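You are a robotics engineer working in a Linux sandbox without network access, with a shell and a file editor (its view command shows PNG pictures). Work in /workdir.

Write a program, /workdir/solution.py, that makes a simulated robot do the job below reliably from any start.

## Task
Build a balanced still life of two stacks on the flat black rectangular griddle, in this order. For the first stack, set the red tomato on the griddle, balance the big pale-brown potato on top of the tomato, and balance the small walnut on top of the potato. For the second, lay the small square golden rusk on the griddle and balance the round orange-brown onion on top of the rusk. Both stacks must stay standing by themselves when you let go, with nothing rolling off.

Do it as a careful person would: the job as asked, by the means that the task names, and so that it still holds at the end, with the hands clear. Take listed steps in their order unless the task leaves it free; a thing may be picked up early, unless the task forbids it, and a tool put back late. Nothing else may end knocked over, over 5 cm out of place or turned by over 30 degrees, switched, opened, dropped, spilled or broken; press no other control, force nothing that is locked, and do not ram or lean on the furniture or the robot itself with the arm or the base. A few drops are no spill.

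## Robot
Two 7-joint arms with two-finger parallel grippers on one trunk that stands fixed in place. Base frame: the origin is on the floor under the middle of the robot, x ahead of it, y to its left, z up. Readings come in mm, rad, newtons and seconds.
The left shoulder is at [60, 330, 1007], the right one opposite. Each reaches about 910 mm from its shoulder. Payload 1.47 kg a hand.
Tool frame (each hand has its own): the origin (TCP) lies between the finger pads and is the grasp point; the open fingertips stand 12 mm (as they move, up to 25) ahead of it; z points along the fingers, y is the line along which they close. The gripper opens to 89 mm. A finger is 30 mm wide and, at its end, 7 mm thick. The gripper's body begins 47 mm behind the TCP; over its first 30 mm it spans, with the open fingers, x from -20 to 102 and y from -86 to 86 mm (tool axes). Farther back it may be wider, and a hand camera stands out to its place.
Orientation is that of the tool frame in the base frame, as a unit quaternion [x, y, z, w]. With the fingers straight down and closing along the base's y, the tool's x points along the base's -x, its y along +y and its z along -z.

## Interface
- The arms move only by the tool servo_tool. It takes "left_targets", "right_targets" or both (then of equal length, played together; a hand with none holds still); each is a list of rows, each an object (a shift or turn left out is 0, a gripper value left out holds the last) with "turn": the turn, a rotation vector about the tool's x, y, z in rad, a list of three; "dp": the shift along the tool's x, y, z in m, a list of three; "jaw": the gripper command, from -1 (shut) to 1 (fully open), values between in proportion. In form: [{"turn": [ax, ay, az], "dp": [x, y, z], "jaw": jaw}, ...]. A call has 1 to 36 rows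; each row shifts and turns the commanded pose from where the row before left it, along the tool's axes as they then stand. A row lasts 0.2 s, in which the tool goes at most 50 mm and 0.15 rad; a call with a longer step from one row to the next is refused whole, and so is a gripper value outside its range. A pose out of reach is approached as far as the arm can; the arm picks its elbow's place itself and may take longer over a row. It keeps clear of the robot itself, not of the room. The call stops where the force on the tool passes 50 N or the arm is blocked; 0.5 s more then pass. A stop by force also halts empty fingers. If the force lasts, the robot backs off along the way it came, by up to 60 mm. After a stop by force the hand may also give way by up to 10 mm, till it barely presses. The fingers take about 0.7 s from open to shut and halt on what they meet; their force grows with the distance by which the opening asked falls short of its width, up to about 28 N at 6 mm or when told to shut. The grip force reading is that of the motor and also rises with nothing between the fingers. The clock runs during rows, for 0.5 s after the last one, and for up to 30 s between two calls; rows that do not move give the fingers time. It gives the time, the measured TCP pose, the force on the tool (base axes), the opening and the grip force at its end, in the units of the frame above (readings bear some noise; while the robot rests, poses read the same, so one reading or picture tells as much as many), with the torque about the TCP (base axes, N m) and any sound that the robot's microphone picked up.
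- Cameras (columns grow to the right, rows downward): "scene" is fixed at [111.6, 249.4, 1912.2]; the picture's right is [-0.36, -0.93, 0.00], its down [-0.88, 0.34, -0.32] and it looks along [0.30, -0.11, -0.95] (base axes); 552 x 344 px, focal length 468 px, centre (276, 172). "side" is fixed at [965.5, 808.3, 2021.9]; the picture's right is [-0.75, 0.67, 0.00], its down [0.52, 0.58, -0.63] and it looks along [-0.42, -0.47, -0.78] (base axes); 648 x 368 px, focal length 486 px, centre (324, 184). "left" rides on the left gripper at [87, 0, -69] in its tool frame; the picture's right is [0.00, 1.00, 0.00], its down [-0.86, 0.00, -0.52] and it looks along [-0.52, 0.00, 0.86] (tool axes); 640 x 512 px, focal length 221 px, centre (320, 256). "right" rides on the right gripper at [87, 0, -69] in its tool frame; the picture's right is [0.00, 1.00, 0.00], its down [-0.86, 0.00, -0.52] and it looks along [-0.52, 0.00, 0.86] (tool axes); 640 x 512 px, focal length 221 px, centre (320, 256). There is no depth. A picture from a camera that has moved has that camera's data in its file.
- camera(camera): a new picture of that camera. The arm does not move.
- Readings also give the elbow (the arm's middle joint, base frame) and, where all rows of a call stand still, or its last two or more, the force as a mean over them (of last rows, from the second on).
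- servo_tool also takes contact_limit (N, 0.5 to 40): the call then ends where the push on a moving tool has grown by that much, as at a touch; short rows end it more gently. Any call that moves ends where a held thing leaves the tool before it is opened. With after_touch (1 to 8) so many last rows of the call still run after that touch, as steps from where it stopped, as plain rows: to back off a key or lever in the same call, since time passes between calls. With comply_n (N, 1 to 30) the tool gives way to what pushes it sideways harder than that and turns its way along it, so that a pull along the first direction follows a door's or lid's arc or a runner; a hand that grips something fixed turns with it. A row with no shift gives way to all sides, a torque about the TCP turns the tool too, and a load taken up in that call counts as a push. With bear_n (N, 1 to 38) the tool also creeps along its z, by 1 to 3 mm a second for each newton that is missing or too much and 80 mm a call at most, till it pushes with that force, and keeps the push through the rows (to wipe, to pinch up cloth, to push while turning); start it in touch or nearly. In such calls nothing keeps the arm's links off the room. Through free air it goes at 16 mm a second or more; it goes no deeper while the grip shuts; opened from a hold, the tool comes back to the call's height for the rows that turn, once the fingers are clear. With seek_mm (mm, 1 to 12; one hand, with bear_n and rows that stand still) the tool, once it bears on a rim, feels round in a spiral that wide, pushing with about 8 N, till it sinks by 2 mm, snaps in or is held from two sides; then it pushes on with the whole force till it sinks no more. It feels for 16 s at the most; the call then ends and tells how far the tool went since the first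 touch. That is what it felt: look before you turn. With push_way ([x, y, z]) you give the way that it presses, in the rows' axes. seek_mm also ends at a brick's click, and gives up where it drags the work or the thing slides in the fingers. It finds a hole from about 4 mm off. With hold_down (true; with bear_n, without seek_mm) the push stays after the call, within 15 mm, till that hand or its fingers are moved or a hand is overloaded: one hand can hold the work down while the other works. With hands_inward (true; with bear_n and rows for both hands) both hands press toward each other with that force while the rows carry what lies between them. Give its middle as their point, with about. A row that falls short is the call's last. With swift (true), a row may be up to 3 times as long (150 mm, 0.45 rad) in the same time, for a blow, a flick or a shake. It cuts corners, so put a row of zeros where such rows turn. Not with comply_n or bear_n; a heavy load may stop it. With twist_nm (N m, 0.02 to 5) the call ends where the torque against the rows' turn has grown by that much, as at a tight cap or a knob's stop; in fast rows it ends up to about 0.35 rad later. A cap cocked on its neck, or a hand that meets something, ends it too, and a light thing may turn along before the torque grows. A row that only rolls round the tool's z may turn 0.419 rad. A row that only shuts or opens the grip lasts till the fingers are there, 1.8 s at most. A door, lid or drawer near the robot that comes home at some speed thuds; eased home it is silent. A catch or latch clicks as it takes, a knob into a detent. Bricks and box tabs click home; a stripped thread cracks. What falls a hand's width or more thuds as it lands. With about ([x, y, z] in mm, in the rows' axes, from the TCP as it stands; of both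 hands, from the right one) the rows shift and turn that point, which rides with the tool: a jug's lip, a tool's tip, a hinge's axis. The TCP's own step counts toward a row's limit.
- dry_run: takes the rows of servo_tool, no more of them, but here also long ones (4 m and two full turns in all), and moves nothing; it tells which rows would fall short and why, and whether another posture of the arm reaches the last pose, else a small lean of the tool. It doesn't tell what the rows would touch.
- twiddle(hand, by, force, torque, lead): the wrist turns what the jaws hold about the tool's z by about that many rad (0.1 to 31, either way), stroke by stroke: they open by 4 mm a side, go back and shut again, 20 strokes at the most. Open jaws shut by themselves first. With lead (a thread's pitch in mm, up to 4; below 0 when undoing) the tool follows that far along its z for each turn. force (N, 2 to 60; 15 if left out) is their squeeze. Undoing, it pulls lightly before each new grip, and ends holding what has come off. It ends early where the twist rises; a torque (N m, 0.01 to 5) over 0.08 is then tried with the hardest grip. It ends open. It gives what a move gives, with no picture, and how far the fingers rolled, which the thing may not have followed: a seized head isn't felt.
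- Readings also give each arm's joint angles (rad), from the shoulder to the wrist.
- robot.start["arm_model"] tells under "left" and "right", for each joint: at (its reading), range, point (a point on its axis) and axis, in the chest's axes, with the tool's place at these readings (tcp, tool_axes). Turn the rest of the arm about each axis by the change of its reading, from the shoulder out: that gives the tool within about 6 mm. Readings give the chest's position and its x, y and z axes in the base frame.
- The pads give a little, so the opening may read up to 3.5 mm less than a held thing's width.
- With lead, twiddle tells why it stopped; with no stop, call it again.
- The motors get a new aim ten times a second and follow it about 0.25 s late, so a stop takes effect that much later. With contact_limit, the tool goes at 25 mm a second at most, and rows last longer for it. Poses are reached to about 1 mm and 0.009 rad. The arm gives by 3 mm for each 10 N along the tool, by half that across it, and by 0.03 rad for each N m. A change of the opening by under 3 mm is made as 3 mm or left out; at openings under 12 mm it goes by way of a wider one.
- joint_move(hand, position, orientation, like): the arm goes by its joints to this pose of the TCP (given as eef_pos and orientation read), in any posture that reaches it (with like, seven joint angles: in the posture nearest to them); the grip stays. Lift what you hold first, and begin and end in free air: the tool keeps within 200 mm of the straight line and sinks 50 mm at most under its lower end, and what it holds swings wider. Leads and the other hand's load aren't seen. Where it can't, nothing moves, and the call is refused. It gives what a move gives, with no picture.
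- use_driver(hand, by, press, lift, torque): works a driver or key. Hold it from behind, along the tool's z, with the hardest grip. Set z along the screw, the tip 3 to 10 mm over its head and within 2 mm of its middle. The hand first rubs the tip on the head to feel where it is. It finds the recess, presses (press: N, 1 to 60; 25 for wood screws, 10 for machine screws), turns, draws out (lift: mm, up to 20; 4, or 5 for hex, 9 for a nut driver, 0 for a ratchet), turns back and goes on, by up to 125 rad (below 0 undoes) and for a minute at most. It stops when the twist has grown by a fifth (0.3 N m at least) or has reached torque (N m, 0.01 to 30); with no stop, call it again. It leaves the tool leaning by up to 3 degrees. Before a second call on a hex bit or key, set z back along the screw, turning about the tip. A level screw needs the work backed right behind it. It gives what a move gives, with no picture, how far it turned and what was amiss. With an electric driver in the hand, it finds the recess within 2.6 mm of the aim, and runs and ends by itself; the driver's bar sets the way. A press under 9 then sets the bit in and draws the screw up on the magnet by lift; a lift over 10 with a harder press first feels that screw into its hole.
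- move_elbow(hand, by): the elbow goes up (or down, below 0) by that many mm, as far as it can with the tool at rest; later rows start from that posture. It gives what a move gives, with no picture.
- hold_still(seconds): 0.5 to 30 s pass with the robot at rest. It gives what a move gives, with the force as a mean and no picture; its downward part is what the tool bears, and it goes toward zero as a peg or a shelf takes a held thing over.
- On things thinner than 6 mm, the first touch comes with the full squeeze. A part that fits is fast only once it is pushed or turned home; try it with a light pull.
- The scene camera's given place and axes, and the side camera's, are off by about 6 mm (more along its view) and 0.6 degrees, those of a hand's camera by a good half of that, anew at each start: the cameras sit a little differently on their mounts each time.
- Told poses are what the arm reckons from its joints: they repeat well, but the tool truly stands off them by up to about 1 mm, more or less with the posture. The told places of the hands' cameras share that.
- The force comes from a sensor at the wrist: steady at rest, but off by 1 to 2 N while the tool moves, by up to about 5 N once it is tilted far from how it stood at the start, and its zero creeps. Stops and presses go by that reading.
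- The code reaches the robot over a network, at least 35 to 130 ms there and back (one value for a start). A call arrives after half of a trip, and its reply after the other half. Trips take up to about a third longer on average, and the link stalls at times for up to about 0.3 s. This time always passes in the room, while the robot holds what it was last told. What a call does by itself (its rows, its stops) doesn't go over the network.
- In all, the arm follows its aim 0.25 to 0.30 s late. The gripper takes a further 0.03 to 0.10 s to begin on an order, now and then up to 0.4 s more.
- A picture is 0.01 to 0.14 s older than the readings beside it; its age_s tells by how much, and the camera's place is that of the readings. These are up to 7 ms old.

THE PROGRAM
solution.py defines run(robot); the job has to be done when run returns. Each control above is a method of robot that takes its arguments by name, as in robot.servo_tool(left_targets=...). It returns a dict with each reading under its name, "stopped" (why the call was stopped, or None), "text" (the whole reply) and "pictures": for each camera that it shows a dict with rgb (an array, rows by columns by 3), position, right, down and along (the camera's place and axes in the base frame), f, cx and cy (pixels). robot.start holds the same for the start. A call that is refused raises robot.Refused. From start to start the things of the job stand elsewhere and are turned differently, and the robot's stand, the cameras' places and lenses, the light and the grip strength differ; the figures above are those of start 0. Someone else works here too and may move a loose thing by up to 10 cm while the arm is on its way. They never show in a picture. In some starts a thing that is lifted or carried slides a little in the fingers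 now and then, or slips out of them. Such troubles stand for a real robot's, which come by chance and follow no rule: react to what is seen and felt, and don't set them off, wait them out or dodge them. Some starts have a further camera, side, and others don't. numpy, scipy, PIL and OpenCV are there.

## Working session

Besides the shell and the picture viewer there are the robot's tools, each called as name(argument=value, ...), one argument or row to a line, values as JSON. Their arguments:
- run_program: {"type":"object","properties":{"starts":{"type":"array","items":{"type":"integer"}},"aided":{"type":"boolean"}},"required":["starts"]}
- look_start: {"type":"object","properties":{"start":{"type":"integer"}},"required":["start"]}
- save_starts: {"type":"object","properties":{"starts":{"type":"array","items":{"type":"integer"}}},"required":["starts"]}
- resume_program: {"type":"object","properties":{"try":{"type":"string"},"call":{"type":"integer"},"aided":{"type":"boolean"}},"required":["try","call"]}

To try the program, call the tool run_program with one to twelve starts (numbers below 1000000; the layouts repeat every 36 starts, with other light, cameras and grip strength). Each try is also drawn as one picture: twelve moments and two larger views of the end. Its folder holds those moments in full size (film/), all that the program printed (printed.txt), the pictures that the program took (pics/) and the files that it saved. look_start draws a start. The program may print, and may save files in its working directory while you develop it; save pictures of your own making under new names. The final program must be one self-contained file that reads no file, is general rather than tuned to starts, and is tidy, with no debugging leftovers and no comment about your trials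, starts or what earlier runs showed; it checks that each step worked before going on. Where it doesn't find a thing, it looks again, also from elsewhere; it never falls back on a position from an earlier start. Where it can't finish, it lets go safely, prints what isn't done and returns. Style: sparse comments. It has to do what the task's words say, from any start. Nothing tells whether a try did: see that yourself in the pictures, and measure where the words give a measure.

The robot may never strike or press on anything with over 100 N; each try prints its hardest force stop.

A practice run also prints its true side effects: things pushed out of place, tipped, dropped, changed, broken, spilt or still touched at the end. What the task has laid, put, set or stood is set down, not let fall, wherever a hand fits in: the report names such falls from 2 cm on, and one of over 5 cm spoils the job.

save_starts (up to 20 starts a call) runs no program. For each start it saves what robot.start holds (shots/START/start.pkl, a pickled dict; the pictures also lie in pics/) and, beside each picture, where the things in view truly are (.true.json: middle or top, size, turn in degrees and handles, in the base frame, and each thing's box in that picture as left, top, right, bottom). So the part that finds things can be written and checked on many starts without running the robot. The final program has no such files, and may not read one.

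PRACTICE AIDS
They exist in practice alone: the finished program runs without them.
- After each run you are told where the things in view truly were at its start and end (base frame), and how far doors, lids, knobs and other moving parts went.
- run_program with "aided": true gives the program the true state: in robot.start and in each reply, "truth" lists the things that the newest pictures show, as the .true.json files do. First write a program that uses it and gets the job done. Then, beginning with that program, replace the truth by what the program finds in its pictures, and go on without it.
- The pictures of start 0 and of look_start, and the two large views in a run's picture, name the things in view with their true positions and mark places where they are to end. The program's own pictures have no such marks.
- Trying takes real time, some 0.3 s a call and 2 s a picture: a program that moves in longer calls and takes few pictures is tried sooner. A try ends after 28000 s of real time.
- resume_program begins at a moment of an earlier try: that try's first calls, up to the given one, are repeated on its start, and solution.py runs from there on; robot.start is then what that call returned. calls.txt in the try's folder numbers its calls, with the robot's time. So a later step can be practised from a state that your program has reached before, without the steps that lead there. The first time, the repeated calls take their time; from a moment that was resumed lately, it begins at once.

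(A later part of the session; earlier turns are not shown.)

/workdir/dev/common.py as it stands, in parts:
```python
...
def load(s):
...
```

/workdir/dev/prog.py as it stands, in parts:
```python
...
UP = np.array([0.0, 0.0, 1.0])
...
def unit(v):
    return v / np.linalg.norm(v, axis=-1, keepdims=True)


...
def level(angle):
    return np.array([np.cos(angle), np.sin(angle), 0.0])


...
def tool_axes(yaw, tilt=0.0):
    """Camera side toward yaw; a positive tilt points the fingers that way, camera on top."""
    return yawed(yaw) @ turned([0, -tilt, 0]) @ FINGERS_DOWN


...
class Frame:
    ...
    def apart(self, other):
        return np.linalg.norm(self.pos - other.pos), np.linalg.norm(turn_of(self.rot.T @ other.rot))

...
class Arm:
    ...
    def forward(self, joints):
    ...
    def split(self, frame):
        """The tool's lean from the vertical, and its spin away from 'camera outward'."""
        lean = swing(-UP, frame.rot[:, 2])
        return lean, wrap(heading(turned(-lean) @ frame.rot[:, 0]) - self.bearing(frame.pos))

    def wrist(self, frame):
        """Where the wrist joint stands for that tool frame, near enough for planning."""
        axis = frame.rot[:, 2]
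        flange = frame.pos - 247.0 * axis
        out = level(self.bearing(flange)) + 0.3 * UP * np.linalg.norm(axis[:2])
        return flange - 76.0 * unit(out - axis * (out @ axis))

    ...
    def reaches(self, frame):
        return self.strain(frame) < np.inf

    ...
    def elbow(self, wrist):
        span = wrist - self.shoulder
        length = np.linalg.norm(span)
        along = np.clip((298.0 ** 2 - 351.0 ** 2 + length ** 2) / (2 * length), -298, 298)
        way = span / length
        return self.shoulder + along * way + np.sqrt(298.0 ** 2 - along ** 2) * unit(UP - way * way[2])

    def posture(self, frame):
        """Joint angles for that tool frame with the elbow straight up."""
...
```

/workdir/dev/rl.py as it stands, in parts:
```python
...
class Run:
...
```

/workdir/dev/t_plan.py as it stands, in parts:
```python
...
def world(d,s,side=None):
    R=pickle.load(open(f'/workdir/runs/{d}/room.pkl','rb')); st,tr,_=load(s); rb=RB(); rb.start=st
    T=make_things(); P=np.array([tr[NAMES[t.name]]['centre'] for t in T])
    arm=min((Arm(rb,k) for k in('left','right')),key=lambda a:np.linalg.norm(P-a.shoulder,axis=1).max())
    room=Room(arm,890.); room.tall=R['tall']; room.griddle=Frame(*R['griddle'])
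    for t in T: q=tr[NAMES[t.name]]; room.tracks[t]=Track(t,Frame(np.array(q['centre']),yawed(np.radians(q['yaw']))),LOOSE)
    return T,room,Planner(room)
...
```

View /workdir/dev/v.png

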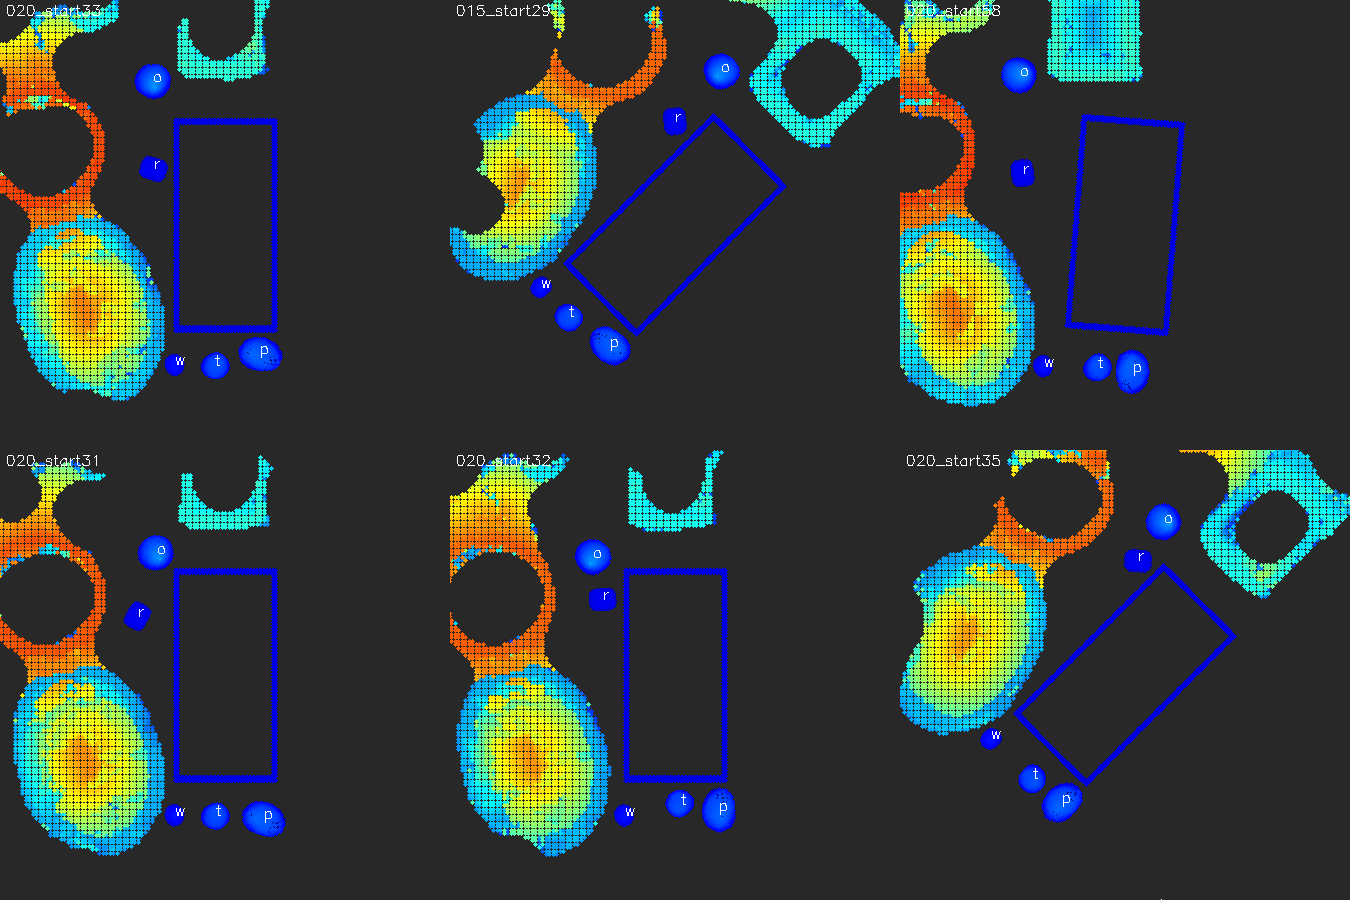

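run_program(
  starts=[69,65,94,44,71,180,47,55],
  aided=true,
)

```text
start 69: the program ran to its end; ended at 507 s after 302 calls; force stops 0; side effects: none; picture: runs/021_start69/film.png
truly, at the start (base frame, mm): tomato middle [268.0, 255.0, 911.0], turned 0.0 degrees; iron griddle middle [550.0, 236.0, 901.0], turned 0.0 degrees; potato middle [291.0, 165.0, 914.0], turned -102.0 degrees; walnut middle [269.0, 336.0, 905.0], turned 0.0 degrees; hard rusk middle [661.0, 378.0, 902.0], turned -108.0 degrees; onion middle [835.0, 379.0, 920.0], turned -18.0 degrees; roaster lid middle [380.0, 506.0, 1005.0], turned -160.0 degrees; oven knob middle [629.0, -310.0, 745.0], turned to -0.0 degrees (shut 0.0, open 210.0); oval roaster middle [380.0, 506.0, 923.0], turned -160.0 degrees; front right ring knob middle [629.0, -235.0, 745.0], turned to -0.0 degrees (shut 0.0, open 180.0); back right ring knob middle [629.0, -160.0, 745.0], turned to -0.0 degrees (shut 0.0, open 180.0)
truly, at the end (base frame, mm): tomato middle [440.0, 237.0, 915.0], turned 56.0 degrees; iron griddle middle [550.0, 236.0, 901.0], turned 0.0 degrees; potato middle [438.0, 236.0, 960.0], turned 74.0 degrees; walnut middle [442.0, 239.0, 997.0], turned -58.0 degrees; hard rusk middle [618.0, 237.0, 906.0], turned -30.0 degrees; onion middle [617.0, 237.0, 948.0], turned -16.0 degrees; roaster lid middle [380.0, 506.0, 1005.0], turned -160.0 degrees; oval roaster middle [380.0, 506.0, 923.0], turned -160.0 degrees
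truly, parts that move: oven knob turns from 0 (shut) to 210 (open) degrees: -0 at the start, -0 to -0 on the way, -0 at the end; front right ring knob turns from 0 (shut) to 180 (open) degrees: -0 at the start, -0 to -0 on the way, -0 at the end; back right ring knob turns from 0 (shut) to 180 (open) degrees: -0 at the start, -0 to -0 on the way, -0 at the end; cooker igniter button slides from 0 (shut) to 5 (open) mm: -0 at the start, -0 to -0 on the way, -0 at the end; front left ring knob turns from 0 (shut) to 180 (open) degrees: -0 at the start, -0 to -0 on the way, -0 at the end; back left ring knob turns from 0 (shut) to 180 (open) degrees: -0 at the start, -0 to -0 on the way, -0 at the end
Both stacks stand.

start 65: the program ran to its end; ended at 4129 s after 3278 calls; force stops 0; side effects: none; picture: runs/021_start65/film.png
truly, at the start (base frame, mm): tomato middle [405.0, 27.0, 911.0], turned -45.0 degrees; iron griddle middle [592.0, -186.0, 901.0], turned -45.0 degrees; potato middle [346.0, -55.0, 914.0], turned 53.0 degrees; walnut middle [464.0, 83.0, 905.0], turned -45.0 degrees; hard rusk middle [796.0, -185.0, 902.0], turned -174.0 degrees; onion middle [895.0, -277.0, 920.0], turned -66.0 degrees; roaster lid middle [663.0, 125.0, 1005.0], turned 155.0 degrees; oval roaster middle [663.0, 125.0, 923.0], turned 155.0 degrees
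truly, at the end (base frame, mm): tomato middle [514.0, -108.0, 915.0], turned -74.0 degrees; iron griddle middle [592.0, -186.0, 901.0], turned -45.0 degrees; potato middle [512.0, -107.0, 961.0], turned -45.0 degrees; walnut middle [509.0, -113.0, 997.0], turned -44.0 degrees; hard rusk middle [632.0, -241.0, 906.0], turned 180.0 degrees; onion middle [631.0, -243.0, 948.0], turned -30.0 degrees; roaster lid middle [663.0, 125.0, 1005.0], turned 155.0 degrees
truly, parts that move: front left ring knob turns from 0 (shut) to 180 (open) degrees: -0 at the start, -0 to -0 on the way, -0 at the end; back left ring knob turns from 0 (shut) to 180 (open) degrees: -0 at the start, -0 to -0 on the way, -0 at the end; cooker igniter button slides from 0 (shut) to 5 (open) mm: -0 at the start, -0 to -0 on the way, -0 at the end; back right ring knob turns from 0 (shut) to 180 (open) degrees: -0 at the start, -0 to -0 on the way, -0 at the end
: the griddle is not to be seen
Setback: the griddle is not to be seen
Setback: the griddle is not to be seen
Setback: the griddle is not to be seen
Setback: the griddle is not to be seen
Setback: the griddle is not to be seen
Setback: the griddle is not to be seen
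Setback: the griddle is not to be seen
Setback: the griddle is not to be seen
Setback: the griddle is not to be seen
Setback: the griddle is not to be seen
Setback: the griddle is not to be seen
Setback: the griddle is not to be seen
Setback: the griddle is not to be seen
Setback: the griddle is not to be seen
Setback: the griddle is not to be seen
Setback: the griddle is not to be seen
Setback: the griddle is not to be seen
Setback: the griddle is not to be seen
Setback: the griddle is not to be seen
Setback: the griddle is not to be seen
Setback: the griddle is not to be seen
Setback: the griddle is not to be seen
Setback: the griddle is not to be seen
Setback: the griddle is not to be seen
Setback: the griddle is not to be seen
Setback: the griddle is not to be seen
Setback: the griddle is not to be seen
Setback: the griddle is not to be seen
Setback: the griddle is not to be seen
Setback: the griddle is not to be seen
Setback: the griddle is not to be seen
Setback: the griddle is not to be seen
Setback: the griddle is not to be seen
Setback: the griddle is not to be seen
Setback: the griddle is not to be seen
Setback: the griddle is not to be seen
Setback: the griddle is not to be seen
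Setback: the griddle is not to be seen
Setback: the griddle is not to be seen
Setback: the griddle is not to be seen
Setback: the griddle is not to be seen
Setback: the griddle is not to be seen
Setback: the griddle is not to be seen
Setback: the griddle is not to be seen
Setback: the griddle is not to be seen
Setback: the griddle is not to be seen
Setback: the griddle is not to be seen
Setback: the griddle is not to be seen
Setback: the griddle is not to be seen
Setback: the griddle is not to be seen
Setback: the griddle is not to be seen
Setback: the griddle is not to be seen
Setback: the griddle is not to be seen
Setback: the griddle is not to be seen
Setback: the griddle is not to be seen
Setback: the griddle is not to be seen
Setback: the griddle is not to be seen
Setback: the griddle is not to be seen
Setback: the griddle is not to be seen
Setback: the griddle is not to be seen
Setback: the griddle is not to be seen
Setback: the griddle is not to be seen
Not in place: tomato, potato, walnut, rusk, onion

start 94: the program ran to its end; ended at 508 s after 308 calls; force stops 0; side effects: none; picture: runs/021_start94/film.png
truly, at the start (base frame, mm): tomato middle [267.0, 277.0, 911.0], turned 19.0 degrees; iron griddle middle [551.0, 223.0, 901.0], turned -4.0 degrees; potato middle [259.0, 206.0, 914.0], turned 180.0 degrees; walnut middle [269.0, 385.0, 905.0], turned 0.0 degrees; hard rusk middle [655.0, 426.0, 902.0], turned 7.0 degrees; onion middle [851.0, 432.0, 920.0], turned 78.0 degrees; roaster lid middle [380.0, 555.0, 1005.0], turned -160.0 degrees; oval roaster middle [380.0, 555.0, 923.0], turned -160.0 degrees; oven knob middle [629.0, -310.0, 745.0], turned to -0.0 degrees (shut 0.0, open 210.0); front right ring knob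 middle [629.0, -235.0, 745.0], turned to -0.0 degrees (shut 0.0, open 180.0); back right ring knob middle [629.0, -160.0, 745.0], turned to -0.0 degrees (shut 0.0, open 180.0)
truly, at the end (base frame, mm): tomato middle [442.0, 231.0, 915.0], turned 61.0 degrees; iron griddle middle [551.0, 223.0, 901.0], turned -4.0 degrees; potato middle [443.0, 228.0, 961.0], turned 91.0 degrees; walnut middle [447.0, 233.0, 997.0], turned -74.0 degrees; hard rusk middle [621.0, 217.0, 906.0], turned 0.0 degrees; onion middle [620.0, 216.0, 948.0], turned 15.0 degrees; roaster lid middle [380.0, 555.0, 1005.0], turned -160.0 degrees; oval roaster middle [380.0, 555.0, 923.0], turned -160.0 degrees
truly, parts that move: oven knob turns from 0 (shut) to 210 (open) degrees: -0 at the start, -0 to -0 on the way, -0 at the end; front right ring knob turns from 0 (shut) to 180 (open) degrees: -0 at the start, -0 to -0 on the way, -0 at the end; back right ring knob turns from 0 (shut) to 180 (open) degrees: -0 at the start, -0 to -0 on the way, -0 at the end; cooker igniter button slides from 0 (shut) to 5 (open) mm: -0 at the start, -0 to -0 on the way, -0 at the end; front left ring knob turns from 0 (shut) to 180 (open) degrees: -0 at the start, -0 to -0 on the way, -0 at the end; back left ring knob turns from 0 (shut) to 180 (open) degrees: -0 at the start, -0 to -0 on the way, -0 at the end
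Both stacks stand.

start 44: the program ran to its end; ended at 513 s after 311 calls; force stops 0; side effects: none; picture: runs/021_start44/film.png
truly, at the start (base frame, mm): tomato middle [292.0, 261.0, 911.0], turned 17.0 degrees; iron griddle middle [550.0, 238.0, 901.0], turned 0.0 degrees; potato middle [266.0, 110.0, 914.0], turned -55.0 degrees; walnut middle [269.0, 338.0, 905.0], turned 0.0 degrees; hard rusk middle [798.0, 308.0, 902.0], turned 166.0 degrees; onion middle [792.0, 375.0, 920.0], turned 1.0 degrees; roaster lid middle [380.0, 508.0, 1005.0], turned -160.0 degrees; oval roaster middle [380.0, 508.0, 923.0], turned -160.0 degrees; stock pot middle [705.0, 598.0, 975.0], turned 10.0 degrees
truly, at the end (base frame, mm): tomato middle [441.0, 241.0, 915.0], turned 57.0 degrees; iron griddle middle [550.0, 238.0, 901.0], turned 0.0 degrees; potato middle [442.0, 239.0, 961.0], turned 75.0 degrees; walnut middle [448.0, 241.0, 997.0], turned -59.0 degrees; hard rusk middle [619.0, 238.0, 906.0], turned -166.0 degrees; onion middle [619.0, 236.0, 948.0], turned -1.0 degrees; roaster lid middle [380.0, 508.0, 1005.0], turned -160.0 degrees; oval roaster middle [380.0, 508.0, 923.0], turned -160.0 degrees
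truly, parts that move: cooker igniter button slides from 0 (shut) to 5 (open) mm: -0 at the start, -0 to -0 on the way, -0 at the end; front left ring knob turns from 0 (shut) to 180 (open) degrees: -0 at the start, -0 to -0 on the way, -0 at the end; back left ring knob turns from 0 (shut) to 180 (open) degrees: -0 at the start, -0 to -0 on the way, -0 at the end
Both stacks stand.

start 71: the program ran to its end; ended at 537 s after 344 calls; force stops 0; side effects: none; picture: runs/021_start71/film.png
truly, at the start (base frame, mm): tomato middle [312.0, -73.0, 911.0], turned -117.0 degrees; iron griddle middle [520.0, -258.0, 901.0], turned -45.0 degrees; potato middle [265.0, -130.0, 914.0], turned -45.0 degrees; walnut middle [392.0, 11.0, 905.0], turned -45.0 degrees; hard rusk middle [748.0, -283.0, 902.0], turned 87.0 degrees; onion middle [825.0, -335.0, 920.0], turned 39.0 degrees; roaster lid middle [590.0, 53.0, 1005.0], turned 155.0 degrees; oval roaster middle [590.0, 53.0, 923.0], turned 155.0 degrees
truly, at the end (base frame, mm): tomato middle [438.0, -182.0, 915.0], turned -83.0 degrees; iron griddle middle [520.0, -258.0, 901.0], turned -45.0 degrees; potato middle [438.0, -179.0, 961.0], turned -60.0 degrees; walnut middle [435.0, -182.0, 997.0], turned -40.0 degrees; hard rusk middle [559.0, -302.0, 906.0], turned 89.0 degrees; onion middle [560.0, -300.0, 948.0], turned 76.0 degrees; roaster lid middle [590.0, 53.0, 1005.0], turned 155.0 degrees
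truly, parts that move: cooker igniter button slides from 0 (shut) to 5 (open) mm: -0 at the start, -0 to -0 on the way, -0 at the end; front left ring knob turns from 0 (shut) to 180 (open) degrees: -0 at the start, -0 to -0 on the way, -0 at the end; back left ring knob turns from 0 (shut) to 180 (open) degrees: -0 at the start, -0 to -0 on the way, -0 at the end; back right ring knob turns from 0 (shut) to 180 (open) degrees: -0 at the start, -0 to -0 on the way, -0 at the end
Both stacks stand.

start 180: the program ran to its end; ended at 494 s after 314 calls; force stops 0; side effects: none; picture: runs/021_start180/film.png
truly, at the start (base frame, mm): tomato middle [261.0, 201.0, 911.0], turned -36.0 degrees; iron griddle middle [539.0, 156.0, 901.0], turned 4.0 degrees; potato middle [264.0, 102.0, 914.0], turned 80.0 degrees; walnut middle [269.0, 299.0, 905.0], turned 0.0 degrees; hard rusk middle [686.0, 367.0, 902.0], turned -159.0 degrees; onion middle [784.0, 319.0, 920.0], turned 9.0 degrees; roaster lid middle [379.0, 472.0, 1005.0], turned -161.0 degrees; oval roaster middle [380.0, 470.0, 923.0], turned -160.0 degrees
truly, at the end (base frame, mm): tomato middle [428.0, 147.0, 915.0], turned 45.0 degrees; iron griddle middle [539.0, 156.0, 901.0], turned 4.0 degrees; potato middle [426.0, 146.0, 961.0], turned 60.0 degrees; walnut middle [428.0, 148.0, 997.0], turned 29.0 degrees; hard rusk middle [596.0, 159.0, 906.0], turned 135.0 degrees; onion middle [594.0, 159.0, 948.0], turned -1.0 degrees; roaster lid middle [379.0, 472.0, 1005.0], turned -161.0 degrees; oval roaster middle [380.0, 470.0, 923.0], turned -160.0 degrees
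truly, parts that move: cooker igniter button slides from 0 (shut) to 5 (open) mm: -0 at the start, -0 to -0 on the way, -0 at the end; front left ring knob turns from 0 (shut) to 180 (open) degrees: -0 at the start, -0 to -0 on the way, -0 at the end; back left ring knob turns from 0 (shut) to 180 (open) degrees: -0 at the start, -0 to -0 on the way, -0 at the end; back right ring knob turns from 0 (shut) to 180 (open) degrees: -0 at the start, -0 to -0 on the way, -0 at the end
Both stacks stand.

start 47: the program ran to its end; ended at 503 s after 307 calls; force stops 0; side effects: none; picture: runs/021_start47/film.png
truly, at the start (base frame, mm): tomato middle [263.0, 276.0, 911.0], turned -175.0 degrees; iron griddle middle [550.0, 279.0, 901.0], turned 0.0 degrees; potato middle [276.0, 179.0, 914.0], turned -29.0 degrees; walnut middle [269.0, 379.0, 905.0], turned 0.0 degrees; hard rusk middle [650.0, 439.0, 902.0], turned 0.0 degrees; onion middle [836.0, 411.0, 920.0], turned 95.0 degrees; roaster lid middle [380.0, 549.0, 1005.0], turned -160.0 degrees; oval roaster middle [380.0, 549.0, 923.0], turned -160.0 degrees
truly, at the end (base frame, mm): tomato middle [440.0, 280.0, 915.0], turned 65.0 degrees; iron griddle middle [550.0, 279.0, 901.0], turned 0.0 degrees; potato middle [439.0, 280.0, 960.0], turned 90.0 degrees; walnut middle [441.0, 284.0, 997.0], turned -71.0 degrees; hard rusk middle [610.0, 278.0, 906.0], turned 0.0 degrees; onion middle [613.0, 277.0, 948.0], turned 104.0 degrees; roaster lid middle [380.0, 549.0, 1005.0], turned -160.0 degrees; oval roaster middle [380.0, 549.0, 923.0], turned -160.0 degrees
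truly, parts that move: cooker igniter button slides from 0 (shut) to 5 (open) mm: -0 at the start, -0 to -0 on the way, -0 at the end; front left ring knob turns from 0 (shut) to 180 (open) degrees: -0 at the start, -0 to -0 on the way, -0 at the end; back left ring knob turns from 0 (shut) to 180 (open) degrees: -0 at the start, -0 to -0 on the way, -0 at the end
Both stacks stand.

start 55: the program ran to its end; ended at 496 s after 309 calls; force stops 0; side effects: none; picture: runs/021_start55/film.png
truly, at the start (base frame, mm): tomato middle [255.0, 265.0, 911.0], turned 136.0 degrees; iron griddle middle [550.0, 232.0, 901.0], turned 0.0 degrees; potato middle [269.0, 172.0, 914.0], turned -172.0 degrees; walnut middle [269.0, 332.0, 905.0], turned 0.0 degrees; hard rusk middle [711.0, 394.0, 902.0], turned -102.0 degrees; onion middle [801.0, 381.0, 920.0], turned 97.0 degrees; roaster lid middle [380.0, 502.0, 1005.0], turned -160.0 degrees; oval roaster middle [380.0, 502.0, 923.0], turned -160.0 degrees
truly, at the end (base frame, mm): tomato middle [441.0, 228.0, 915.0], turned -123.0 degrees; iron griddle middle [550.0, 232.0, 901.0], turned 0.0 degrees; potato middle [441.0, 229.0, 960.0], turned -105.0 degrees; walnut middle [437.0, 226.0, 997.0], turned -59.0 degrees; hard rusk middle [608.0, 230.0, 906.0], turned -30.0 degrees; onion middle [609.0, 230.0, 948.0], turned 90.0 degrees; roaster lid middle [380.0, 502.0, 1005.0], turned -160.0 degrees; oval roaster middle [380.0, 502.0, 923.0], turned -160.0 degrees
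truly, parts that move: cooker igniter button slides from 0 (shut) to 5 (open) mm: -0 at the start, -0 to -0 on the way, -0 at the end; front left ring knob turns from 0 (shut) to 180 (open) degrees: -0 at the start, -0 to -0 on the way, -0 at the end; back left ring knob turns from 0 (shut) to 180 (open) degrees: -0 at the start, -0 to -0 on the way, -0 at the end
Both stacks stand.
```

```bash
cd /workdir/runs; head -c 1500 021_start65/printed.txt | head -8; grep -n "grasp\|SETBACK\|FAIL\|study\|release\|refind\|survey\|settle\|first" 021_start65/log.txt | cut -c1-200 | head -90
```

```text
Setback: the arm did not get there (out of reach)
Setback: the griddle is not to be seen
Setback: the griddle is not to be seen
Setback: the griddle is not to be seen
Setback: the griddle is not to be seen
Setback: the griddle is not to be seen
Setback: the griddle is not to be seen
Setback: the griddle is not to be seen
1:  15    8 first_look right floor 886.2 [ 405.5   18.9  886.2  847.2 -231.2  886.2]
2:  69   35 settle_levels floor 883.6 lens [ 2.6 -4.7 -0.2  1.7  1.7  1.4  0.3]
3: 171   82 settle_levels floor 889.8 lens [ 2.3 -0.7 -3.1  1.5 -0.3  2.2 -0.7]
4: 172   82 survey griddle (array([ -1. ,   2.1, -11.2]), np.float64(135.0))
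10: 190   95 study #24 True tomato at [406.  27. 911.] err [ 0.7  0.4 -0.2] dyaw -2 tilt 0/7 n3 e1.12 lean 0 
11: 190   95 grasp tomato spin 20 tilt 0 roll 0 spare 16 hold (0, 0) turn 0 of 0 flat [ 513.2 -106.2  893.8]
24: 263  130 release tomato 
25: 291  147 study #33 True tomato at [ 515. -107.  915.] err [ 1.1  0.7 -0.1] dyaw -1 tilt 0/7 n3 e1.09 lean 0 
26: 309  159 study #36 True potato at [346. -55. 914.] err [0.  0.1 0.1] dyaw 0 tilt 0/0 n3 e0.85 lean 0 
27: 310  159 grasp potato spin 15 tilt 0 roll 0 spare 10 hold (0, 0) turn 0 of 0 flat [ 513.4 -107.3  937. ]
39: 373  191 release potato REL [-1.2 -0.7 45. ] yaw 29 tilt 8/7
40: 404  211 study #46 True potato at [ 512. -107.  961.] err [ 0.3  0.2 -0.1] dyaw 0 tilt 7/8 n3 e1.39 lean 7 REL [-1.5 -1.6 46. ] yaw 29 tilt 8/7
41: 430  225 study #49 True walnut at [464.  84. 905.] err [0.3 0.9 0.5] dyaw 0 tilt 2/0 n3 e1.27 lean 2 
42: 431  225 grasp walnut spin -31 tilt 25 roll 0 spare 16 hold (0, 0) turn 0 of 2 flat [ 511.9 -111.8  982.9]
54: 487  254 release walnut REL [ 2.8 -5.7 37. ] yaw 0 tilt 5/8
56: 521  276 study #59 True walnut at [ 510. -113.  997.] err [0.7 0.2 0.4] dyaw -2 tilt 3/5 n3 e1.24 lean 3 REL [ 2.1 -6.4 36. ] yaw 0 tilt 5/8
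57: 541  288 study #62 True rusk at [ 797. -184.  902.] err [0.9 0.7 0.4] dyaw 0 tilt 0/0 n3 e0.67 lean 0 
58: 541  288 grasp rusk spin -5 tilt 25 roll 0 spare 16 hold (0, 0) turn 0 of 0 flat [ 633.4 -240.5  893.8]
69: 595  316 release rusk 
70: 622  333 study #71 True rusk at [ 632. -241.  906.] err [ 0.4 -0.1  0.5] dyaw 179 tilt 0/0 n3 e0.82 lean 0 
71: 639  343 study #74 True onion at [ 896. -276.  919.] err [ 1.4  0.8 -0.7] dyaw 0 tilt 10/11 n3 e0.92 lean 0 
72: 639  343 grasp onion spin -29 tilt 51 roll 0 spare 16 hold (0, 0) turn 0 of 0 flat [ 632.4 -241.1  918.5]
86: 692  373 release onion REL [ 1.  1. 42.] yaw 149 tilt 12/0
88: 709  386 move FAIL [ 631. -224. 1026.] lean [-0.4 -0.   0. ] spin 1.5 off [-15.6  -6.8 -10.7] J [ 0.5  1.  -0.8  0.4 -2.7 -1.6  1.9] | None
89: 711  388 move FAIL [ 631. -224. 1026.] lean [-0.4 -0.   0. ] spin 1.5 off [-16.   -7.4  -9.6] J [ 0.4  1.  -0.8  0.4 -2.7 -1.6  1.9] | None
90: 713  389 move FAIL [ 598. -213. 1082.] lean [-0.3 -0.2  0. ] spin 1.1 off [ 10.2 -14.  -47.6] J [ 0.5  1.  -0.9  0.5 -2.7 -1.6  1.9] | None
91: 714  390 move FAIL [ 608. -227. 1190.] lean [-0.3 -0.3  0. ] spin 1.1 off [  -1.3   -0.1 -148.9] J [ 0.5  1.  -0.9  0.4 -2.6 -1.6  1.9] | None
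92: 714  390 travel SETBACK the arm did not get there (out of reach)
93: 716  391 move FAIL [ 512.  -95. 1075.] lean [-0.4  0.   0. ] spin 1.0 off [  87.4 -124.   -32.2] J [ 0.5  1.  -1.   0.4 -2.6 -1.6  1.9] | None
94: 718  392 move FAIL [ 512.  -95. 1075.] lean [-0.4  0.   0. ] spin 1.0 off [  79.7 -116.1  -30.9] J [ 0.5  1.  -1.   0.5 -2.6 -1.7  1.9] | None
95: 719  393 move FAIL [ 576. -192. 1110.] lean [-0.3 -0.2  0. ] spin 1.1 off [ 10.5 -16.  -55.9] J [ 0.5  1.  -1.   0.5 -2.6 -1.7  1.9] | None
96: 721  394 move FAIL [ 586. -208. 1190.] lean [-0.3 -0.2  0. ] spin 1.1 off [  -0.4   -0.5 -132.3] J [ 0.6  1.  -1.   0.5 -2.7 -1.7  1.9] | None
97: 721  394 travel SETBACK the arm did not get there (out of reach)
98: 722  395 move FAIL [ 568. -207. 1015.] lean [-0.4  0.2  0. ] spin 0.9 off [16.  -0.8 40.4] J [ 0.6  1.  -0.9  0.5 -2.7 -1.7  1.9] | None
99: 724  396 move FAIL [ 568. -207. 1015.] lean [-0.4  0.2  0. ] spin 0.9 off [14.5 -1.7 37.8] J [ 0.6  1.  -0.9  0.5 -2.7 -1.7  1.9] | None
100: 725  397 move FAIL [ 568. -189. 1118.] lean [-0.3 -0.2  0. ] spin 1.0 off [ 13.4 -18.6 -62. ] J [ 0.5  1.  -0.9  0.5 -2.8 -1.7  1.9] | None
101: 727  398 move FAIL [ 581. -208. 1190.] lean [-0.3 -0.2  0. ] spin 1.1 off [  -1.3   -0.7 -131.3] J [ 0.5  0.9 -0.9  0.5 -2.8 -1.7  1.9] | None
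102: 727  398 travel SETBACK the arm did not get there (out of reach)
103: 729  399 move FAIL [ 374.  -13. 1241.] lean [0. 0. 0.] spin 0.0 off [ 188.  -181.2 -168.4] J [ 0.5  0.8 -0.5  0.6 -3.1 -1.6  2.1] | None
104: 731  400 move FAIL [ 374.  -13. 1241.] lean [0. 0. 0.] spin 0.0 off [ 179.3 -174.4 -161.3] J [ 0.6  0.8 -0.5  0.6 -3.1 -1.6  2.1] | None
105: 732  401 move FAIL [ 553. -187. 1190.] lean [-0.3 -0.2  0. ] spin 1.0 off [  -0.8   -0.7 -107.9] J [ 0.6  0.8 -0.5  0.6 -3.  -1.7  2.1] | None
106: 732  401 travel SETBACK the arm did not get there (out of reach)
107: 734  403 move FAIL [ 553. -188. 1227.] lean [-0.2 -0.2  0. ] spin 1.0 off [  -1.    -0.3 -142.4] J [ 0.6  0.8 -0.5  0.6 -3.  -1.7  2.1] | None
108: 747  410 first_look right floor 889.2 [ 404.1   17.6  889.2  844.7 -234.3  889.2]
109: 797  438 settle_levels floor 925.8 lens [ 2.  -0.5 -2.8  3.8 -0.7  0.7  1.9]
110: 867  478 settle_levels floor 926.2 lens [ 2.2  0.1 -3.3  3.2  0.5  1.9  1.5]
111: 868  478 survey griddle None
117: 919  510 refind_griddle SETBACK the griddle is not to be seen
118: 959  540 refind_griddle SETBACK the griddle is not to be seen
119:1002  570 refind_griddle SETBACK the griddle is not to be seen
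120:1050  602 refind_griddle SETBACK the griddle is not to be seen
121:1097  631 refind_griddle SETBACK the griddle is not to be seen
122:1157  662 refind_griddle SETBACK the griddle is not to be seen
123:1209  691 refind_griddle SETBACK the griddle is not to be seen
124:1261  721 refind_griddle SETBACK the griddle is not to be seen
125:1313  752 refind_griddle SETBACK the griddle is not to be seen
127:1366  785 refind_griddle SETBACK the griddle is not to be seen
128:1415  815 refind_griddle SETBACK the griddle is not to be seen
130:1463  845 refind_griddle SETBACK the griddle is not to be seen
132:1512  878 refind_griddle SETBACK the griddle is not to be seen
133:1556  910 refind_griddle SETBACK the griddle is not to be seen
135:1600  940 refind_griddle SETBACK the griddle is not to be seen
137:1648  971 refind_griddle SETBACK the griddle is not to be seen
138:1703 1000 refind_griddle SETBACK the griddle is not to be seen
140:1763 1032 refind_griddle SETBACK the griddle is not to be seen
141:1817 1062 refind_griddle SETBACK the griddle is not to be seen
143:1875 1093 refind_griddle SETBACK the griddle is not to be seen
145:1932 1124 refind_griddle SETBACK the griddle is not to be seen
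146:1988 1154 refind_griddle SETBACK the griddle is not to be seen
148:2045 1185 refind_griddle SETBACK the griddle is not to be seen
150:2103 1216 refind_griddle SETBACK the griddle is not to be seen
151:2159 1245 refind_griddle SETBACK the griddle is not to be seen
153:2216 1276 refind_griddle SETBACK the griddle is not to be seen
154:2271 1306 refind_griddle SETBACK the griddle is not to be seen
156:2329 1337 refind_griddle SETBACK the griddle is not to be seen
158:2383 1368 refind_griddle SETBACK the griddle is not to be seen
160:2438 1399 refind_griddle SETBACK the griddle is not to be seen
162:2495 1430 refind_griddle SETBACK the griddle is not to be seen
163:2547 1458 refind_griddle SETBACK the griddle is not to be seen
165:2603 1489 refind_griddle SETBACK the griddle is not to be seen
166:2657 1518 refind_griddle SETBACK the griddle is not to be seen
168:2714 1549 refind_griddle SETBACK the griddle is not to be seen
169:2770 1579 refind_griddle SETBACK the griddle is not to be seen
171:2828 1610 refind_griddle SETBACK the griddle is not to be seen
173:2883 1640 refind_griddle SETBACK the griddle is not to be seen
175:2941 1671 refind_griddle SETBACK the griddle is not to be seen
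177:2993 1701 refind_griddle SETBACK the griddle is not to be seen
178:3049 1731 refind_griddle SETBACK the griddle is not to be seen
180:3111 1764 refind_griddle SETBACK the griddle is not to be seen
181:3169 1795 refind_griddle SETBACK the griddle is not to be seen
```

```bash
cd /workdir/dev; python t_wal.py | grep ^021
```

```text
021_start18 rel [ 4.1 -1.1 37. ] -> [ 4.1 -1.1 36. ] d [0. 0.] dyaw    0 wyaw  -31 wt  5> 4 wup [ 3.8 -5. ] pup [-13.3   7.8] tool y [-0.8  0.5] z [0.1 0.2] dpot [0. 0.]
021_start44 rel [ 3.7 -6.2 37. ] -> [ 3.5 -5.3 36. ] d [-0.3  1. ] dyaw    0 wyaw -134 wt  6> 5 wup [ 5.5 -7.4] pup [-12.1   2.1] tool y [-0.7 -0.7] z [ 0.5 -0.5] dpot [0. 0.]
021_start47 rel [ 4. -3. 37.] -> [ 4. -2. 37.] d [0. 1.] dyaw    0 wyaw -161 wt  6> 5 wup [7.7 0.1] pup [-10.2   7.3] tool y [-0.9 -0.4] z [ 0.2 -0.4] dpot [0. 0.]
021_start55 rel [ 3.7 -2.1 37. ] -> [ 3.9 -3.1 37. ] d [ 0.3 -1. ] dyaw    0 wyaw   45 wt  3> 4 wup [-0.8 -6.3] pup [-12.9   8.5] tool y [0.7 0.7] z [-0.6  0.6] dpot [0. 0.]
021_start65 rel [ 2.8 -5.7 37. ] -> [ 2.1 -6.4 36. ] d [-0.7 -0.7] dyaw    0 wyaw    0 wt  5> 5 wup [2.4 4.8] pup [-12.8   4.9] tool y [ 0.9 -0.5] z [0.2 0.4] dpot [0. 0.]
021_start69 rel [ 4. -3. 37.] -> [ 4. -3. 37.] d [0. 0.] dyaw    1 wyaw -132 wt  3> 4 wup [ 4.3 -5.2] pup [-12.7   7.9] tool y [-0.7 -0.7] z [ 0.5 -0.6] dpot [0. 0.]
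021_start71 rel [ 0.2 -3.6 37. ] -> [ 1.1 -4.1 36. ] d [ 0.9 -0.5] dyaw    0 wyaw   20 wt  4> 4 wup [ 2.1 -2. ] pup [-13.    7.3] tool y [ 1.  -0.1] z [-0.   0.6] dpot [-0.9  0.5]
021_start94 rel [ 2.9 -4.1 37. ] -> [ 4.9 -4.1 36. ] d [ 2. -0.] dyaw    3 wyaw -165 wt  1> 5 wup [ 6.2 -3.1] pup [-11.6   7.1] tool y [-0.9 -0.4] z [ 0.3 -0.7] dpot [0. 0.]
```

```bash
cd /workdir/dev; sed -n 72,89p ../runs/021_start65/log.txt | cut -c1-200; awk '$2>368 && $2<390' ../runs/021_start65/calls.txt; python - <<'E'
from t_plan import *
T,room,plan=world('015_start29',29); arm=room.arm
r=Run('021_start65')
for n in range(72,84):
    p=r.P[n]; F=Frame(p['pos'],p['R']); t,piv,ax=arm.forward(p['J']); print(n,int(p['clock']),p['J'],arm.posture(F),p['pos'].round(),'lean',arm.split(F)[0][:2],'spin %.2f'%arm.split(F)[1],'elb',piv[3].round(),'wr',piv[5].round(),int(np.linalg.norm(piv[5]-arm.shoulder)))
E
```

```text
 639  343 grasp onion spin -29 tilt 51 roll 0 spare 16 hold (0, 0) turn 0 of 0 flat [ 632.4 -241.1  918.5]
 645  347 elbow [ 272. -194. 1166.] [  7.  -46.1  21. ] tool [-0.1 -0.5  0.5] 0.002 1.4s None
 646  347 moved #75 False onion at [ 896. -276.  919.] err [ 1.4  0.5 -0.6] dyaw 0 tilt 10/11 n4 e0.90
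 650  349 moved #76 False onion at [ 896. -277.  919.] err [ 1.5  0.4 -0.6] dyaw 0 tilt 10/11 n5 e0.90
 654  351 moved #77 False onion at [ 897. -277.  919.] err [ 1.5  0.3 -0.5] dyaw 0 tilt 10/11 n6 e0.93
 659  354 set_gap 57.9 -> 67.2 F 27.4
 663  356 weigh_up #78 at [ 896. -278.  949.] err [ 1.5 -0.  -0.7] dyaw 0 tilt 10/11 e0.97 sh 0.61 grip [6.9 0.9 4. ] F27.6 gap 67.2
 672  361 elbow [ 100. -225. 1283.] [-15.1 -52.9  16.1] tool [-0.6  0.4  0.7] 0.000 1.2s None
 673  361 weigh_up #79 at [ 578. -251.  983.] err [ 1.5 -0.1 -0. ] dyaw 0 tilt 11/11 e1.22 sh 0.61 0.42 grip [6.9 1.1 4.1] F27.5 gap 67.2
 673  361 moved #79 False rusk at [ 632. -241.  907.] err [ 0.5 -0.1  0.6] dyaw 179 tilt 0/0 n4 e0.94
 673  361 route from 980 via [962] -> [ 625. -242.  952.]
 679  364 weigh_up #80 at [ 632. -242.  955.] err [ 1.7 -0.  -0.5] dyaw 0 tilt 10/12 e1.04 sh 0.61 0.59 grip [7.  1.2 4. ] F27.2 gap 67.2
 692  373 touch_down True off [-0.4 -0.2 -0.5] F [0.5 0.5 0.4 0.5 0.4 2.5]
 692  373 weigh_up #81 at [ 632. -242.  948.] err [1.1 0.1 0. ] dyaw 0 tilt 10/12 e1.00 sh 0.61 0.59 grip [7.  1.2 3.8] F27.1 gap 67.2
 692  373 release onion REL [ 1.  1. 42.] yaw 149 tilt 12/0
 706  384 elbow [ 211. -174. 1211.] [ -1.9 -68.2  37.6] tool [-0.2  0.3  0.5] 0.003 1.5s None
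 709  386 move FAIL [ 631. -224. 1026.] lean [-0.4 -0.   0. ] spin 1.5 off [-15.6  -6.8 -10.7] J [ 0.5  1.  -0.8  0.4 -2.7 -1.6  1.9] | None
 711  388 move FAIL [ 631. -224. 1026.] lean [-0.4 -0.   0. ] spin 1.5 off [-16.   -7.4  -9.6] J [ 0.4  1.  -0.8  0.4 -2.7 -1.6  1.9] | None
250 368.4 s servo_tool
251 370.0 s servo_tool
252 371.4 s servo_tool
253 372.8 s servo_tool
254 372.8 s camera
255 376.7 s servo_tool
256 379.8 s servo_tool
257 382.9 s servo_tool
258 384.4 s move_elbow
259 386.5 s servo_tool
260 387.5 s servo_tool
261 388.8 s servo_tool
72 338 [ 0.45  0.25 -0.41  1.9   0.23  0.37 -0.16] [ 0.06  0.23  0.    1.91 -0.    0.36  0.  ] [ 716. -289. 1010.] lean [ 0.04 -0.64] spin 0.00 elb [ 177. -296. 1279.] wr [ 508. -289. 1162.] 475
73 340 [ 0.48  0.63 -0.36  1.14  0.18  1.07  0.09] [ 0.25  0.6   0.    1.14 -0.07  1.06  0.21] [ 755. -166. 1030.] lean [ 0.02 -0.35] spin -0.17 elb [ 257. -249. 1216.] wr [ 601. -182. 1237.] 605
74 342 [ 0.49  0.46 -0.58  1.43  0.12  0.99  0.39] [ 0.05  0.41  0.    1.43 -0.2   1.    0.56] [ 723. -330. 1030.] lean [-0.15 -0.32] spin -0.44 elb [ 224. -275. 1250.] wr [ 574. -292. 1238.] 564
75 346 [ 0.49  0.76 -0.46  1.36 -0.61  0.42  1.2 ] [ 0.18  0.72  0.    1.32 -1.04  0.57  1.39] [ 838. -248.  964.] lean [-0.39 -0.8 ] spin -0.56 elb [ 279. -239. 1187.] wr [ 618. -218. 1097.] 575
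76 348 [ 0.42  0.87 -0.42  1.23 -0.56  0.42  1.15] [ 0.16  0.84  0.    1.19 -1.01  0.56  1.35] [ 862. -260.  942.] lean [-0.39 -0.8 ] spin -0.54 elb [ 302. -246. 1159.] wr [ 642. -229. 1072.] 593
77 351 [ 0.34  1.02 -0.38  1.04 -0.52  0.44  1.1 ] [ 0.13  0.99  0.    1.   -0.96  0.56  1.28] [ 890. -273.  917.] lean [-0.39 -0.8 ] spin -0.52 elb [ 326. -258. 1120.] wr [ 668. -239. 1044.] 615
78 355 [ 0.33  0.97 -0.36  1.03 -0.5   0.48  1.05] [ 0.14  0.95  0.    0.99 -0.9   0.59  1.21] [ 890. -274.  946.] lean [-0.39 -0.8 ] spin -0.52 elb [ 322. -261. 1131.] wr [ 667. -238. 1071.] 617
79 361 [ 2.01  0.22 -2.13  2.51 -1.13 -0.38  1.06] [ 0.11 -0.14  0.    2.65 -0.15 -0.27  0.11] [ 570. -251.  980.] lean [ 0.15 -0.89] spin 0.02 elb [  85. -278. 1299.] wr [ 368. -352. 1105.] 323
80 364 [ 1.01  0.21 -1.04  2.42 -0.71 -0.4   0.68] [ 0.14  0.1   0.    2.48 -0.05 -0.34  0.01] [ 624. -242.  951.] lean [ 0.15 -0.89] spin 0.03 elb [ 145. -281. 1288.] wr [ 405. -328. 1058.] 349
81 372 [ 0.99  0.24 -1.03  2.42 -0.7  -0.42  0.68] [ 0.14  0.12  0.    2.48 -0.05 -0.37  0.01] [ 625. -242.  945.] lean [ 0.15 -0.89] spin 0.03 elb [ 150. -275. 1285.] wr [ 406. -328. 1051.] 348
82 402 [-1.03 -0.77 -0.02  1.91  0.44  1.86 -1.19] [ 1.69  1.2   0.    0.3  -1.1   2.7   0.95] [ 260.  460. 1257.] lean [-0.13 -0.43] spin -1.62 elb [ -27. -189. 1254.] wr [ 112. -432. 1467.] 473
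83 409 [-1.03 -0.77 -0.02  1.91  0.44  1.86 -1.19] [-1.08 -0.76  0.    1.9   0.46  1.88 -1.21] [ 260. -460. 1258.] lean [ 0.13 -0.43] spin 0.88 elb [ -26. -189. 1255.] wr [ 112. -431. 1468.] 474
```

```bash
cd /workdir/dev; cat > t_j6.py <<'E'
import pickle,glob,numpy as np
np.set_printoptions(precision=2,suppress=True,linewidth=200)
R=[]
for d in sorted(glob.glob('/workdir/runs/01[6-9]*/pics.pkl')+glob.glob('/workdir/runs/02*/pics.pkl')):
    P=pickle.load(open(d,'rb'))
    if not P or 'J' not in P[0]: continue
    J=np.array([p['J'] for p in P]); k=J[:,5].argmin(); R.append((J[k,5],d[14:26],k,P[k]['tag'],P[k]['held'],J[k],J[:,3].min(),abs(J[:,4]).max()))
for r in sorted(R,key=lambda r:r[0])[:30]: print(*r[1:6],'minJ4 %.2f maxJ5 %.2f'%r[6:])
E
python t_j6.py
```

```text
018_start22/ 69 lay potato [ 0.19  0.3   0.29  2.55  0.58 -0.99 -0.87] minJ4 0.88 maxJ5 2.58
019_start8/p 89 lay potato [-1.82 -0.19  2.32  2.64  0.89 -0.83 -0.71] minJ4 0.91 maxJ5 1.10
021_start65/ 81 stack onion [ 0.99  0.24 -1.03  2.42 -0.7  -0.42  0.68] minJ4 0.89 maxJ5 1.13
019_start15/ 41 lay potato [-0.75 -0.28  0.62  2.73 -0.68 -0.4   0.13] minJ4 0.92 maxJ5 1.43
018_start26/ 184 views_of None [ 0.45 -0.09 -0.22  2.54  0.24 -0.22 -0.21] minJ4 0.89 maxJ5 1.84
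021_start94/ 75 pick None [-0.23  0.51  0.08  1.82 -0.19 -0.08  0.13] minJ4 0.97 maxJ5 1.19
019_start25/ 42 lay potato [ 1.54  0.2  -1.37  2.36 -0.84 -0.07 -1.08] minJ4 0.91 maxJ5 1.85
021_start47/ 83 stack onion [-0.24  0.    0.3   2.39 -0.44  0.11  0.45] minJ4 1.02 maxJ5 0.68
016_start15/ 85 place onion [ 1.5   0.52 -1.39  2.31  0.28  0.12  0.43] minJ4 0.91 maxJ5 0.87
020_start33/ 89 stack onion [-0.01  0.04  0.14  2.34 -0.41  0.13  0.46] minJ4 1.13 maxJ5 0.91
020_start58/ 111 stack onion [ 0.39  0.04 -0.2   2.34 -0.16  0.13  0.23] minJ4 0.96 maxJ5 0.79
021_start71/ 81 stack onion [ 0.38 -0.18 -0.34  2.56 -0.06  0.14  0.  ] minJ4 0.91 maxJ5 0.76
019_start27/ 36 pick None [ 0.56 -0.42 -0.49  2.76  0.11  0.21 -1.18] minJ4 0.94 maxJ5 1.18
020_start35/ 84 stack onion [ 0.58 -0.19 -0.56  2.52 -0.82  0.21  0.88] minJ4 0.97 maxJ5 0.83
019_start4/p 86 pick None [-0.3  -0.18  0.55  2.42 -1.12  0.21  1.02] minJ4 0.91 maxJ5 1.57
021_start180 67 pick None [ 0.5   0.3  -0.56  2.08 -0.19  0.24  0.55] minJ4 0.90 maxJ5 0.85
019_start28/ 93 views_of None [ 0.29 -0.06 -0.22  2.31 -0.02  0.25  0.01] minJ4 0.89 maxJ5 0.86
019_start2/p 187 stack onion [ 0.1   0.14 -0.04  2.17 -0.46  0.26  0.6 ] minJ4 0.94 maxJ5 1.67
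021_start69/ 81 stack onion [ 0.67  0.05 -0.51  2.28 -0.57  0.27  0.8 ] minJ4 1.16 maxJ5 1.07
016_start2/p 80 place rusk [-0.07  0.16  0.14  2.18 -0.73  0.28  0.99] minJ4 1.31 maxJ5 0.87
017_start11/ 199 views_of None [-2.29 -0.09  2.18  2.13  0.21  0.31 -0.15] minJ4 0.86 maxJ5 1.24
020_start32/ 83 stack onion [ 0.66  0.06 -0.38  2.24 -0.53  0.36  0.87] minJ4 1.07 maxJ5 0.79
016_start0/p 44 place potato [-0.27 -0.86  1.07  2.79 -0.48  0.37  1.43] minJ4 0.93 maxJ5 0.73
016_start4/p 87 pick None [ 0.44  0.86 -0.62  1.39  0.03  0.37  0.65] minJ4 0.92 maxJ5 0.89
021_start44/ 68 lay rusk [ 0.21  0.11 -0.05  2.2   0.12  0.37 -0.2 ] minJ4 0.94 maxJ5 0.99
018_start30/ 53 lay potato [ 1.97 -0.28 -1.78  2.24  0.83  0.37  0.73] minJ4 0.93 maxJ5 0.94
018_start19/ 229 stack onion [ 0.36  0.08 -0.2   2.13  0.45  0.37 -0.67] minJ4 0.90 maxJ5 0.84
020_start57/ 97 stack onion [ 0.38  0.07 -0.21  2.21 -0.12  0.39  0.39] minJ4 0.97 maxJ5 0.83
018_start20/ 113 lay potato [ 0.67 -0.03 -0.54  2.29 -0.26  0.42  0.41] minJ4 0.94 maxJ5 1.45
021_start55/ 81 stack onion [ 0.3   0.04 -0.09  2.23 -0.39  0.43  0.66] minJ4 0.94 maxJ5 1.05
```

```bash
cd /workdir/dev; python - <<'E'
from t_plan import *
T,room,plan=world('015_start29',29); arm=room.arm
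for r in (250,350,450,570,700,820):
  for tilt,spin in ((0,0),(.45,0),(.75,0),(.9,0),(.9,.7),(.9,1.2),(1.4,0),(1.4,1.2)):
    F=Frame(arm.shoulder*[1,1,0]+level(.2)*r+UP*945,tool_axes(.2+spin,tilt))
    if not arm.reaches(F): continue
    w=arm.wrist(F); f=unit(w-arm.elbow(w)); p=F.rot[:,2]@unit(f*f[2]-UP); J=arm.posture(F)
    print(r,tilt,spin,'pitch %.2f'%p,'J5 %.2f J6 %.2f  sinJ6cosJ5 %.2f'%(J[4],J[5],np.sin(J[5])*np.cos(J[4])), 'miss %.0f'%arm.forward(J)[0].apart(F)[0])
E
```

```text
250 0 0 pitch 0.99 J5 -0.00 J6 1.18  sinJ6cosJ5 0.93 miss 0
250 1.4 1.2 pitch 0.70 J5 0.95 J6 1.73  sinJ6cosJ5 0.57 miss 0
350 0 0 pitch 0.95 J5 -0.00 J6 1.04  sinJ6cosJ5 0.86 miss 0
350 0.45 0 pitch 0.68 J5 -0.00 J6 0.52  sinJ6cosJ5 0.50 miss 0
350 0.9 1.2 pitch 0.62 J5 0.96 J6 1.24  sinJ6cosJ5 0.54 miss 0
350 1.4 1.2 pitch 0.45 J5 1.18 J6 1.61  sinJ6cosJ5 0.38 miss 0
450 0 0 pitch 0.95 J5 -0.00 J6 1.03  sinJ6cosJ5 0.86 miss 0
450 0.45 0 pitch 0.58 J5 -0.00 J6 0.40  sinJ6cosJ5 0.39 miss 0
450 0.75 0 pitch 0.11 J5 -0.01 J6 -0.11  sinJ6cosJ5 -0.11 miss 0
450 0.9 0.7 pitch 0.20 J5 1.38 J6 0.68  sinJ6cosJ5 0.12 miss 0
450 0.9 1.2 pitch 0.55 J5 1.03 J6 1.15  sinJ6cosJ5 0.47 miss 0
450 1.4 0 pitch -0.96 J5 0.00 J6 -1.51  sinJ6cosJ5 -1.00 miss 0
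450 1.4 1.2 pitch 0.29 J5 1.32 J6 1.54  sinJ6cosJ5 0.24 miss 0
570 0 0 pitch 0.98 J5 -0.00 J6 1.14  sinJ6cosJ5 0.91 miss 0
570 0.45 0 pitch 0.60 J5 -0.00 J6 0.43  sinJ6cosJ5 0.41 miss 0
570 0.75 0 pitch 0.14 J5 -0.01 J6 -0.08  sinJ6cosJ5 -0.08 miss 0
570 0.9 0 pitch -0.14 J5 0.00 J6 -0.36  sinJ6cosJ5 -0.35 miss 0
570 0.9 0.7 pitch 0.20 J5 1.38 J6 0.64  sinJ6cosJ5 0.12 miss 0
570 0.9 1.2 pitch 0.53 J5 1.03 J6 1.14  sinJ6cosJ5 0.46 miss 0
570 1.4 0 pitch -0.86 J5 0.00 J6 -1.25  sinJ6cosJ5 -0.95 miss 0
570 1.4 1.2 pitch 0.18 J5 1.41 J6 1.49  sinJ6cosJ5 0.16 miss 0
700 0.45 0 pitch 0.73 J5 -0.00 J6 0.60  sinJ6cosJ5 0.56 miss 0
700 0.75 0 pitch 0.29 J5 -0.00 J6 0.07  sinJ6cosJ5 0.07 miss 0
700 0.9 0 pitch 0.04 J5 0.01 J6 -0.19  sinJ6cosJ5 -0.18 miss 0
700 0.9 0.7 pitch 0.31 J5 1.22 J6 0.66  sinJ6cosJ5 0.21 miss 0
700 0.9 1.2 pitch 0.58 J5 0.98 J6 1.22  sinJ6cosJ5 0.53 miss 0
700 1.4 0 pitch -0.69 J5 0.00 J6 -0.98  sinJ6cosJ5 -0.83 miss 0
700 1.4 1.2 pitch 0.14 J5 1.44 J6 1.45  sinJ6cosJ5 0.13 miss 0
820 0.75 0 pitch 0.54 J5 -0.00 J6 0.35  sinJ6cosJ5 0.34 miss 0
820 0.9 0 pitch 0.30 J5 -0.00 J6 0.08  sinJ6cosJ5 0.08 miss 0
820 0.9 0.7 pitch 0.52 J5 0.95 J6 0.78  sinJ6cosJ5 0.41 miss 0
820 1.4 0 pitch -0.43 J5 0.00 J6 -0.67  sinJ6cosJ5 -0.62 miss 0
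```

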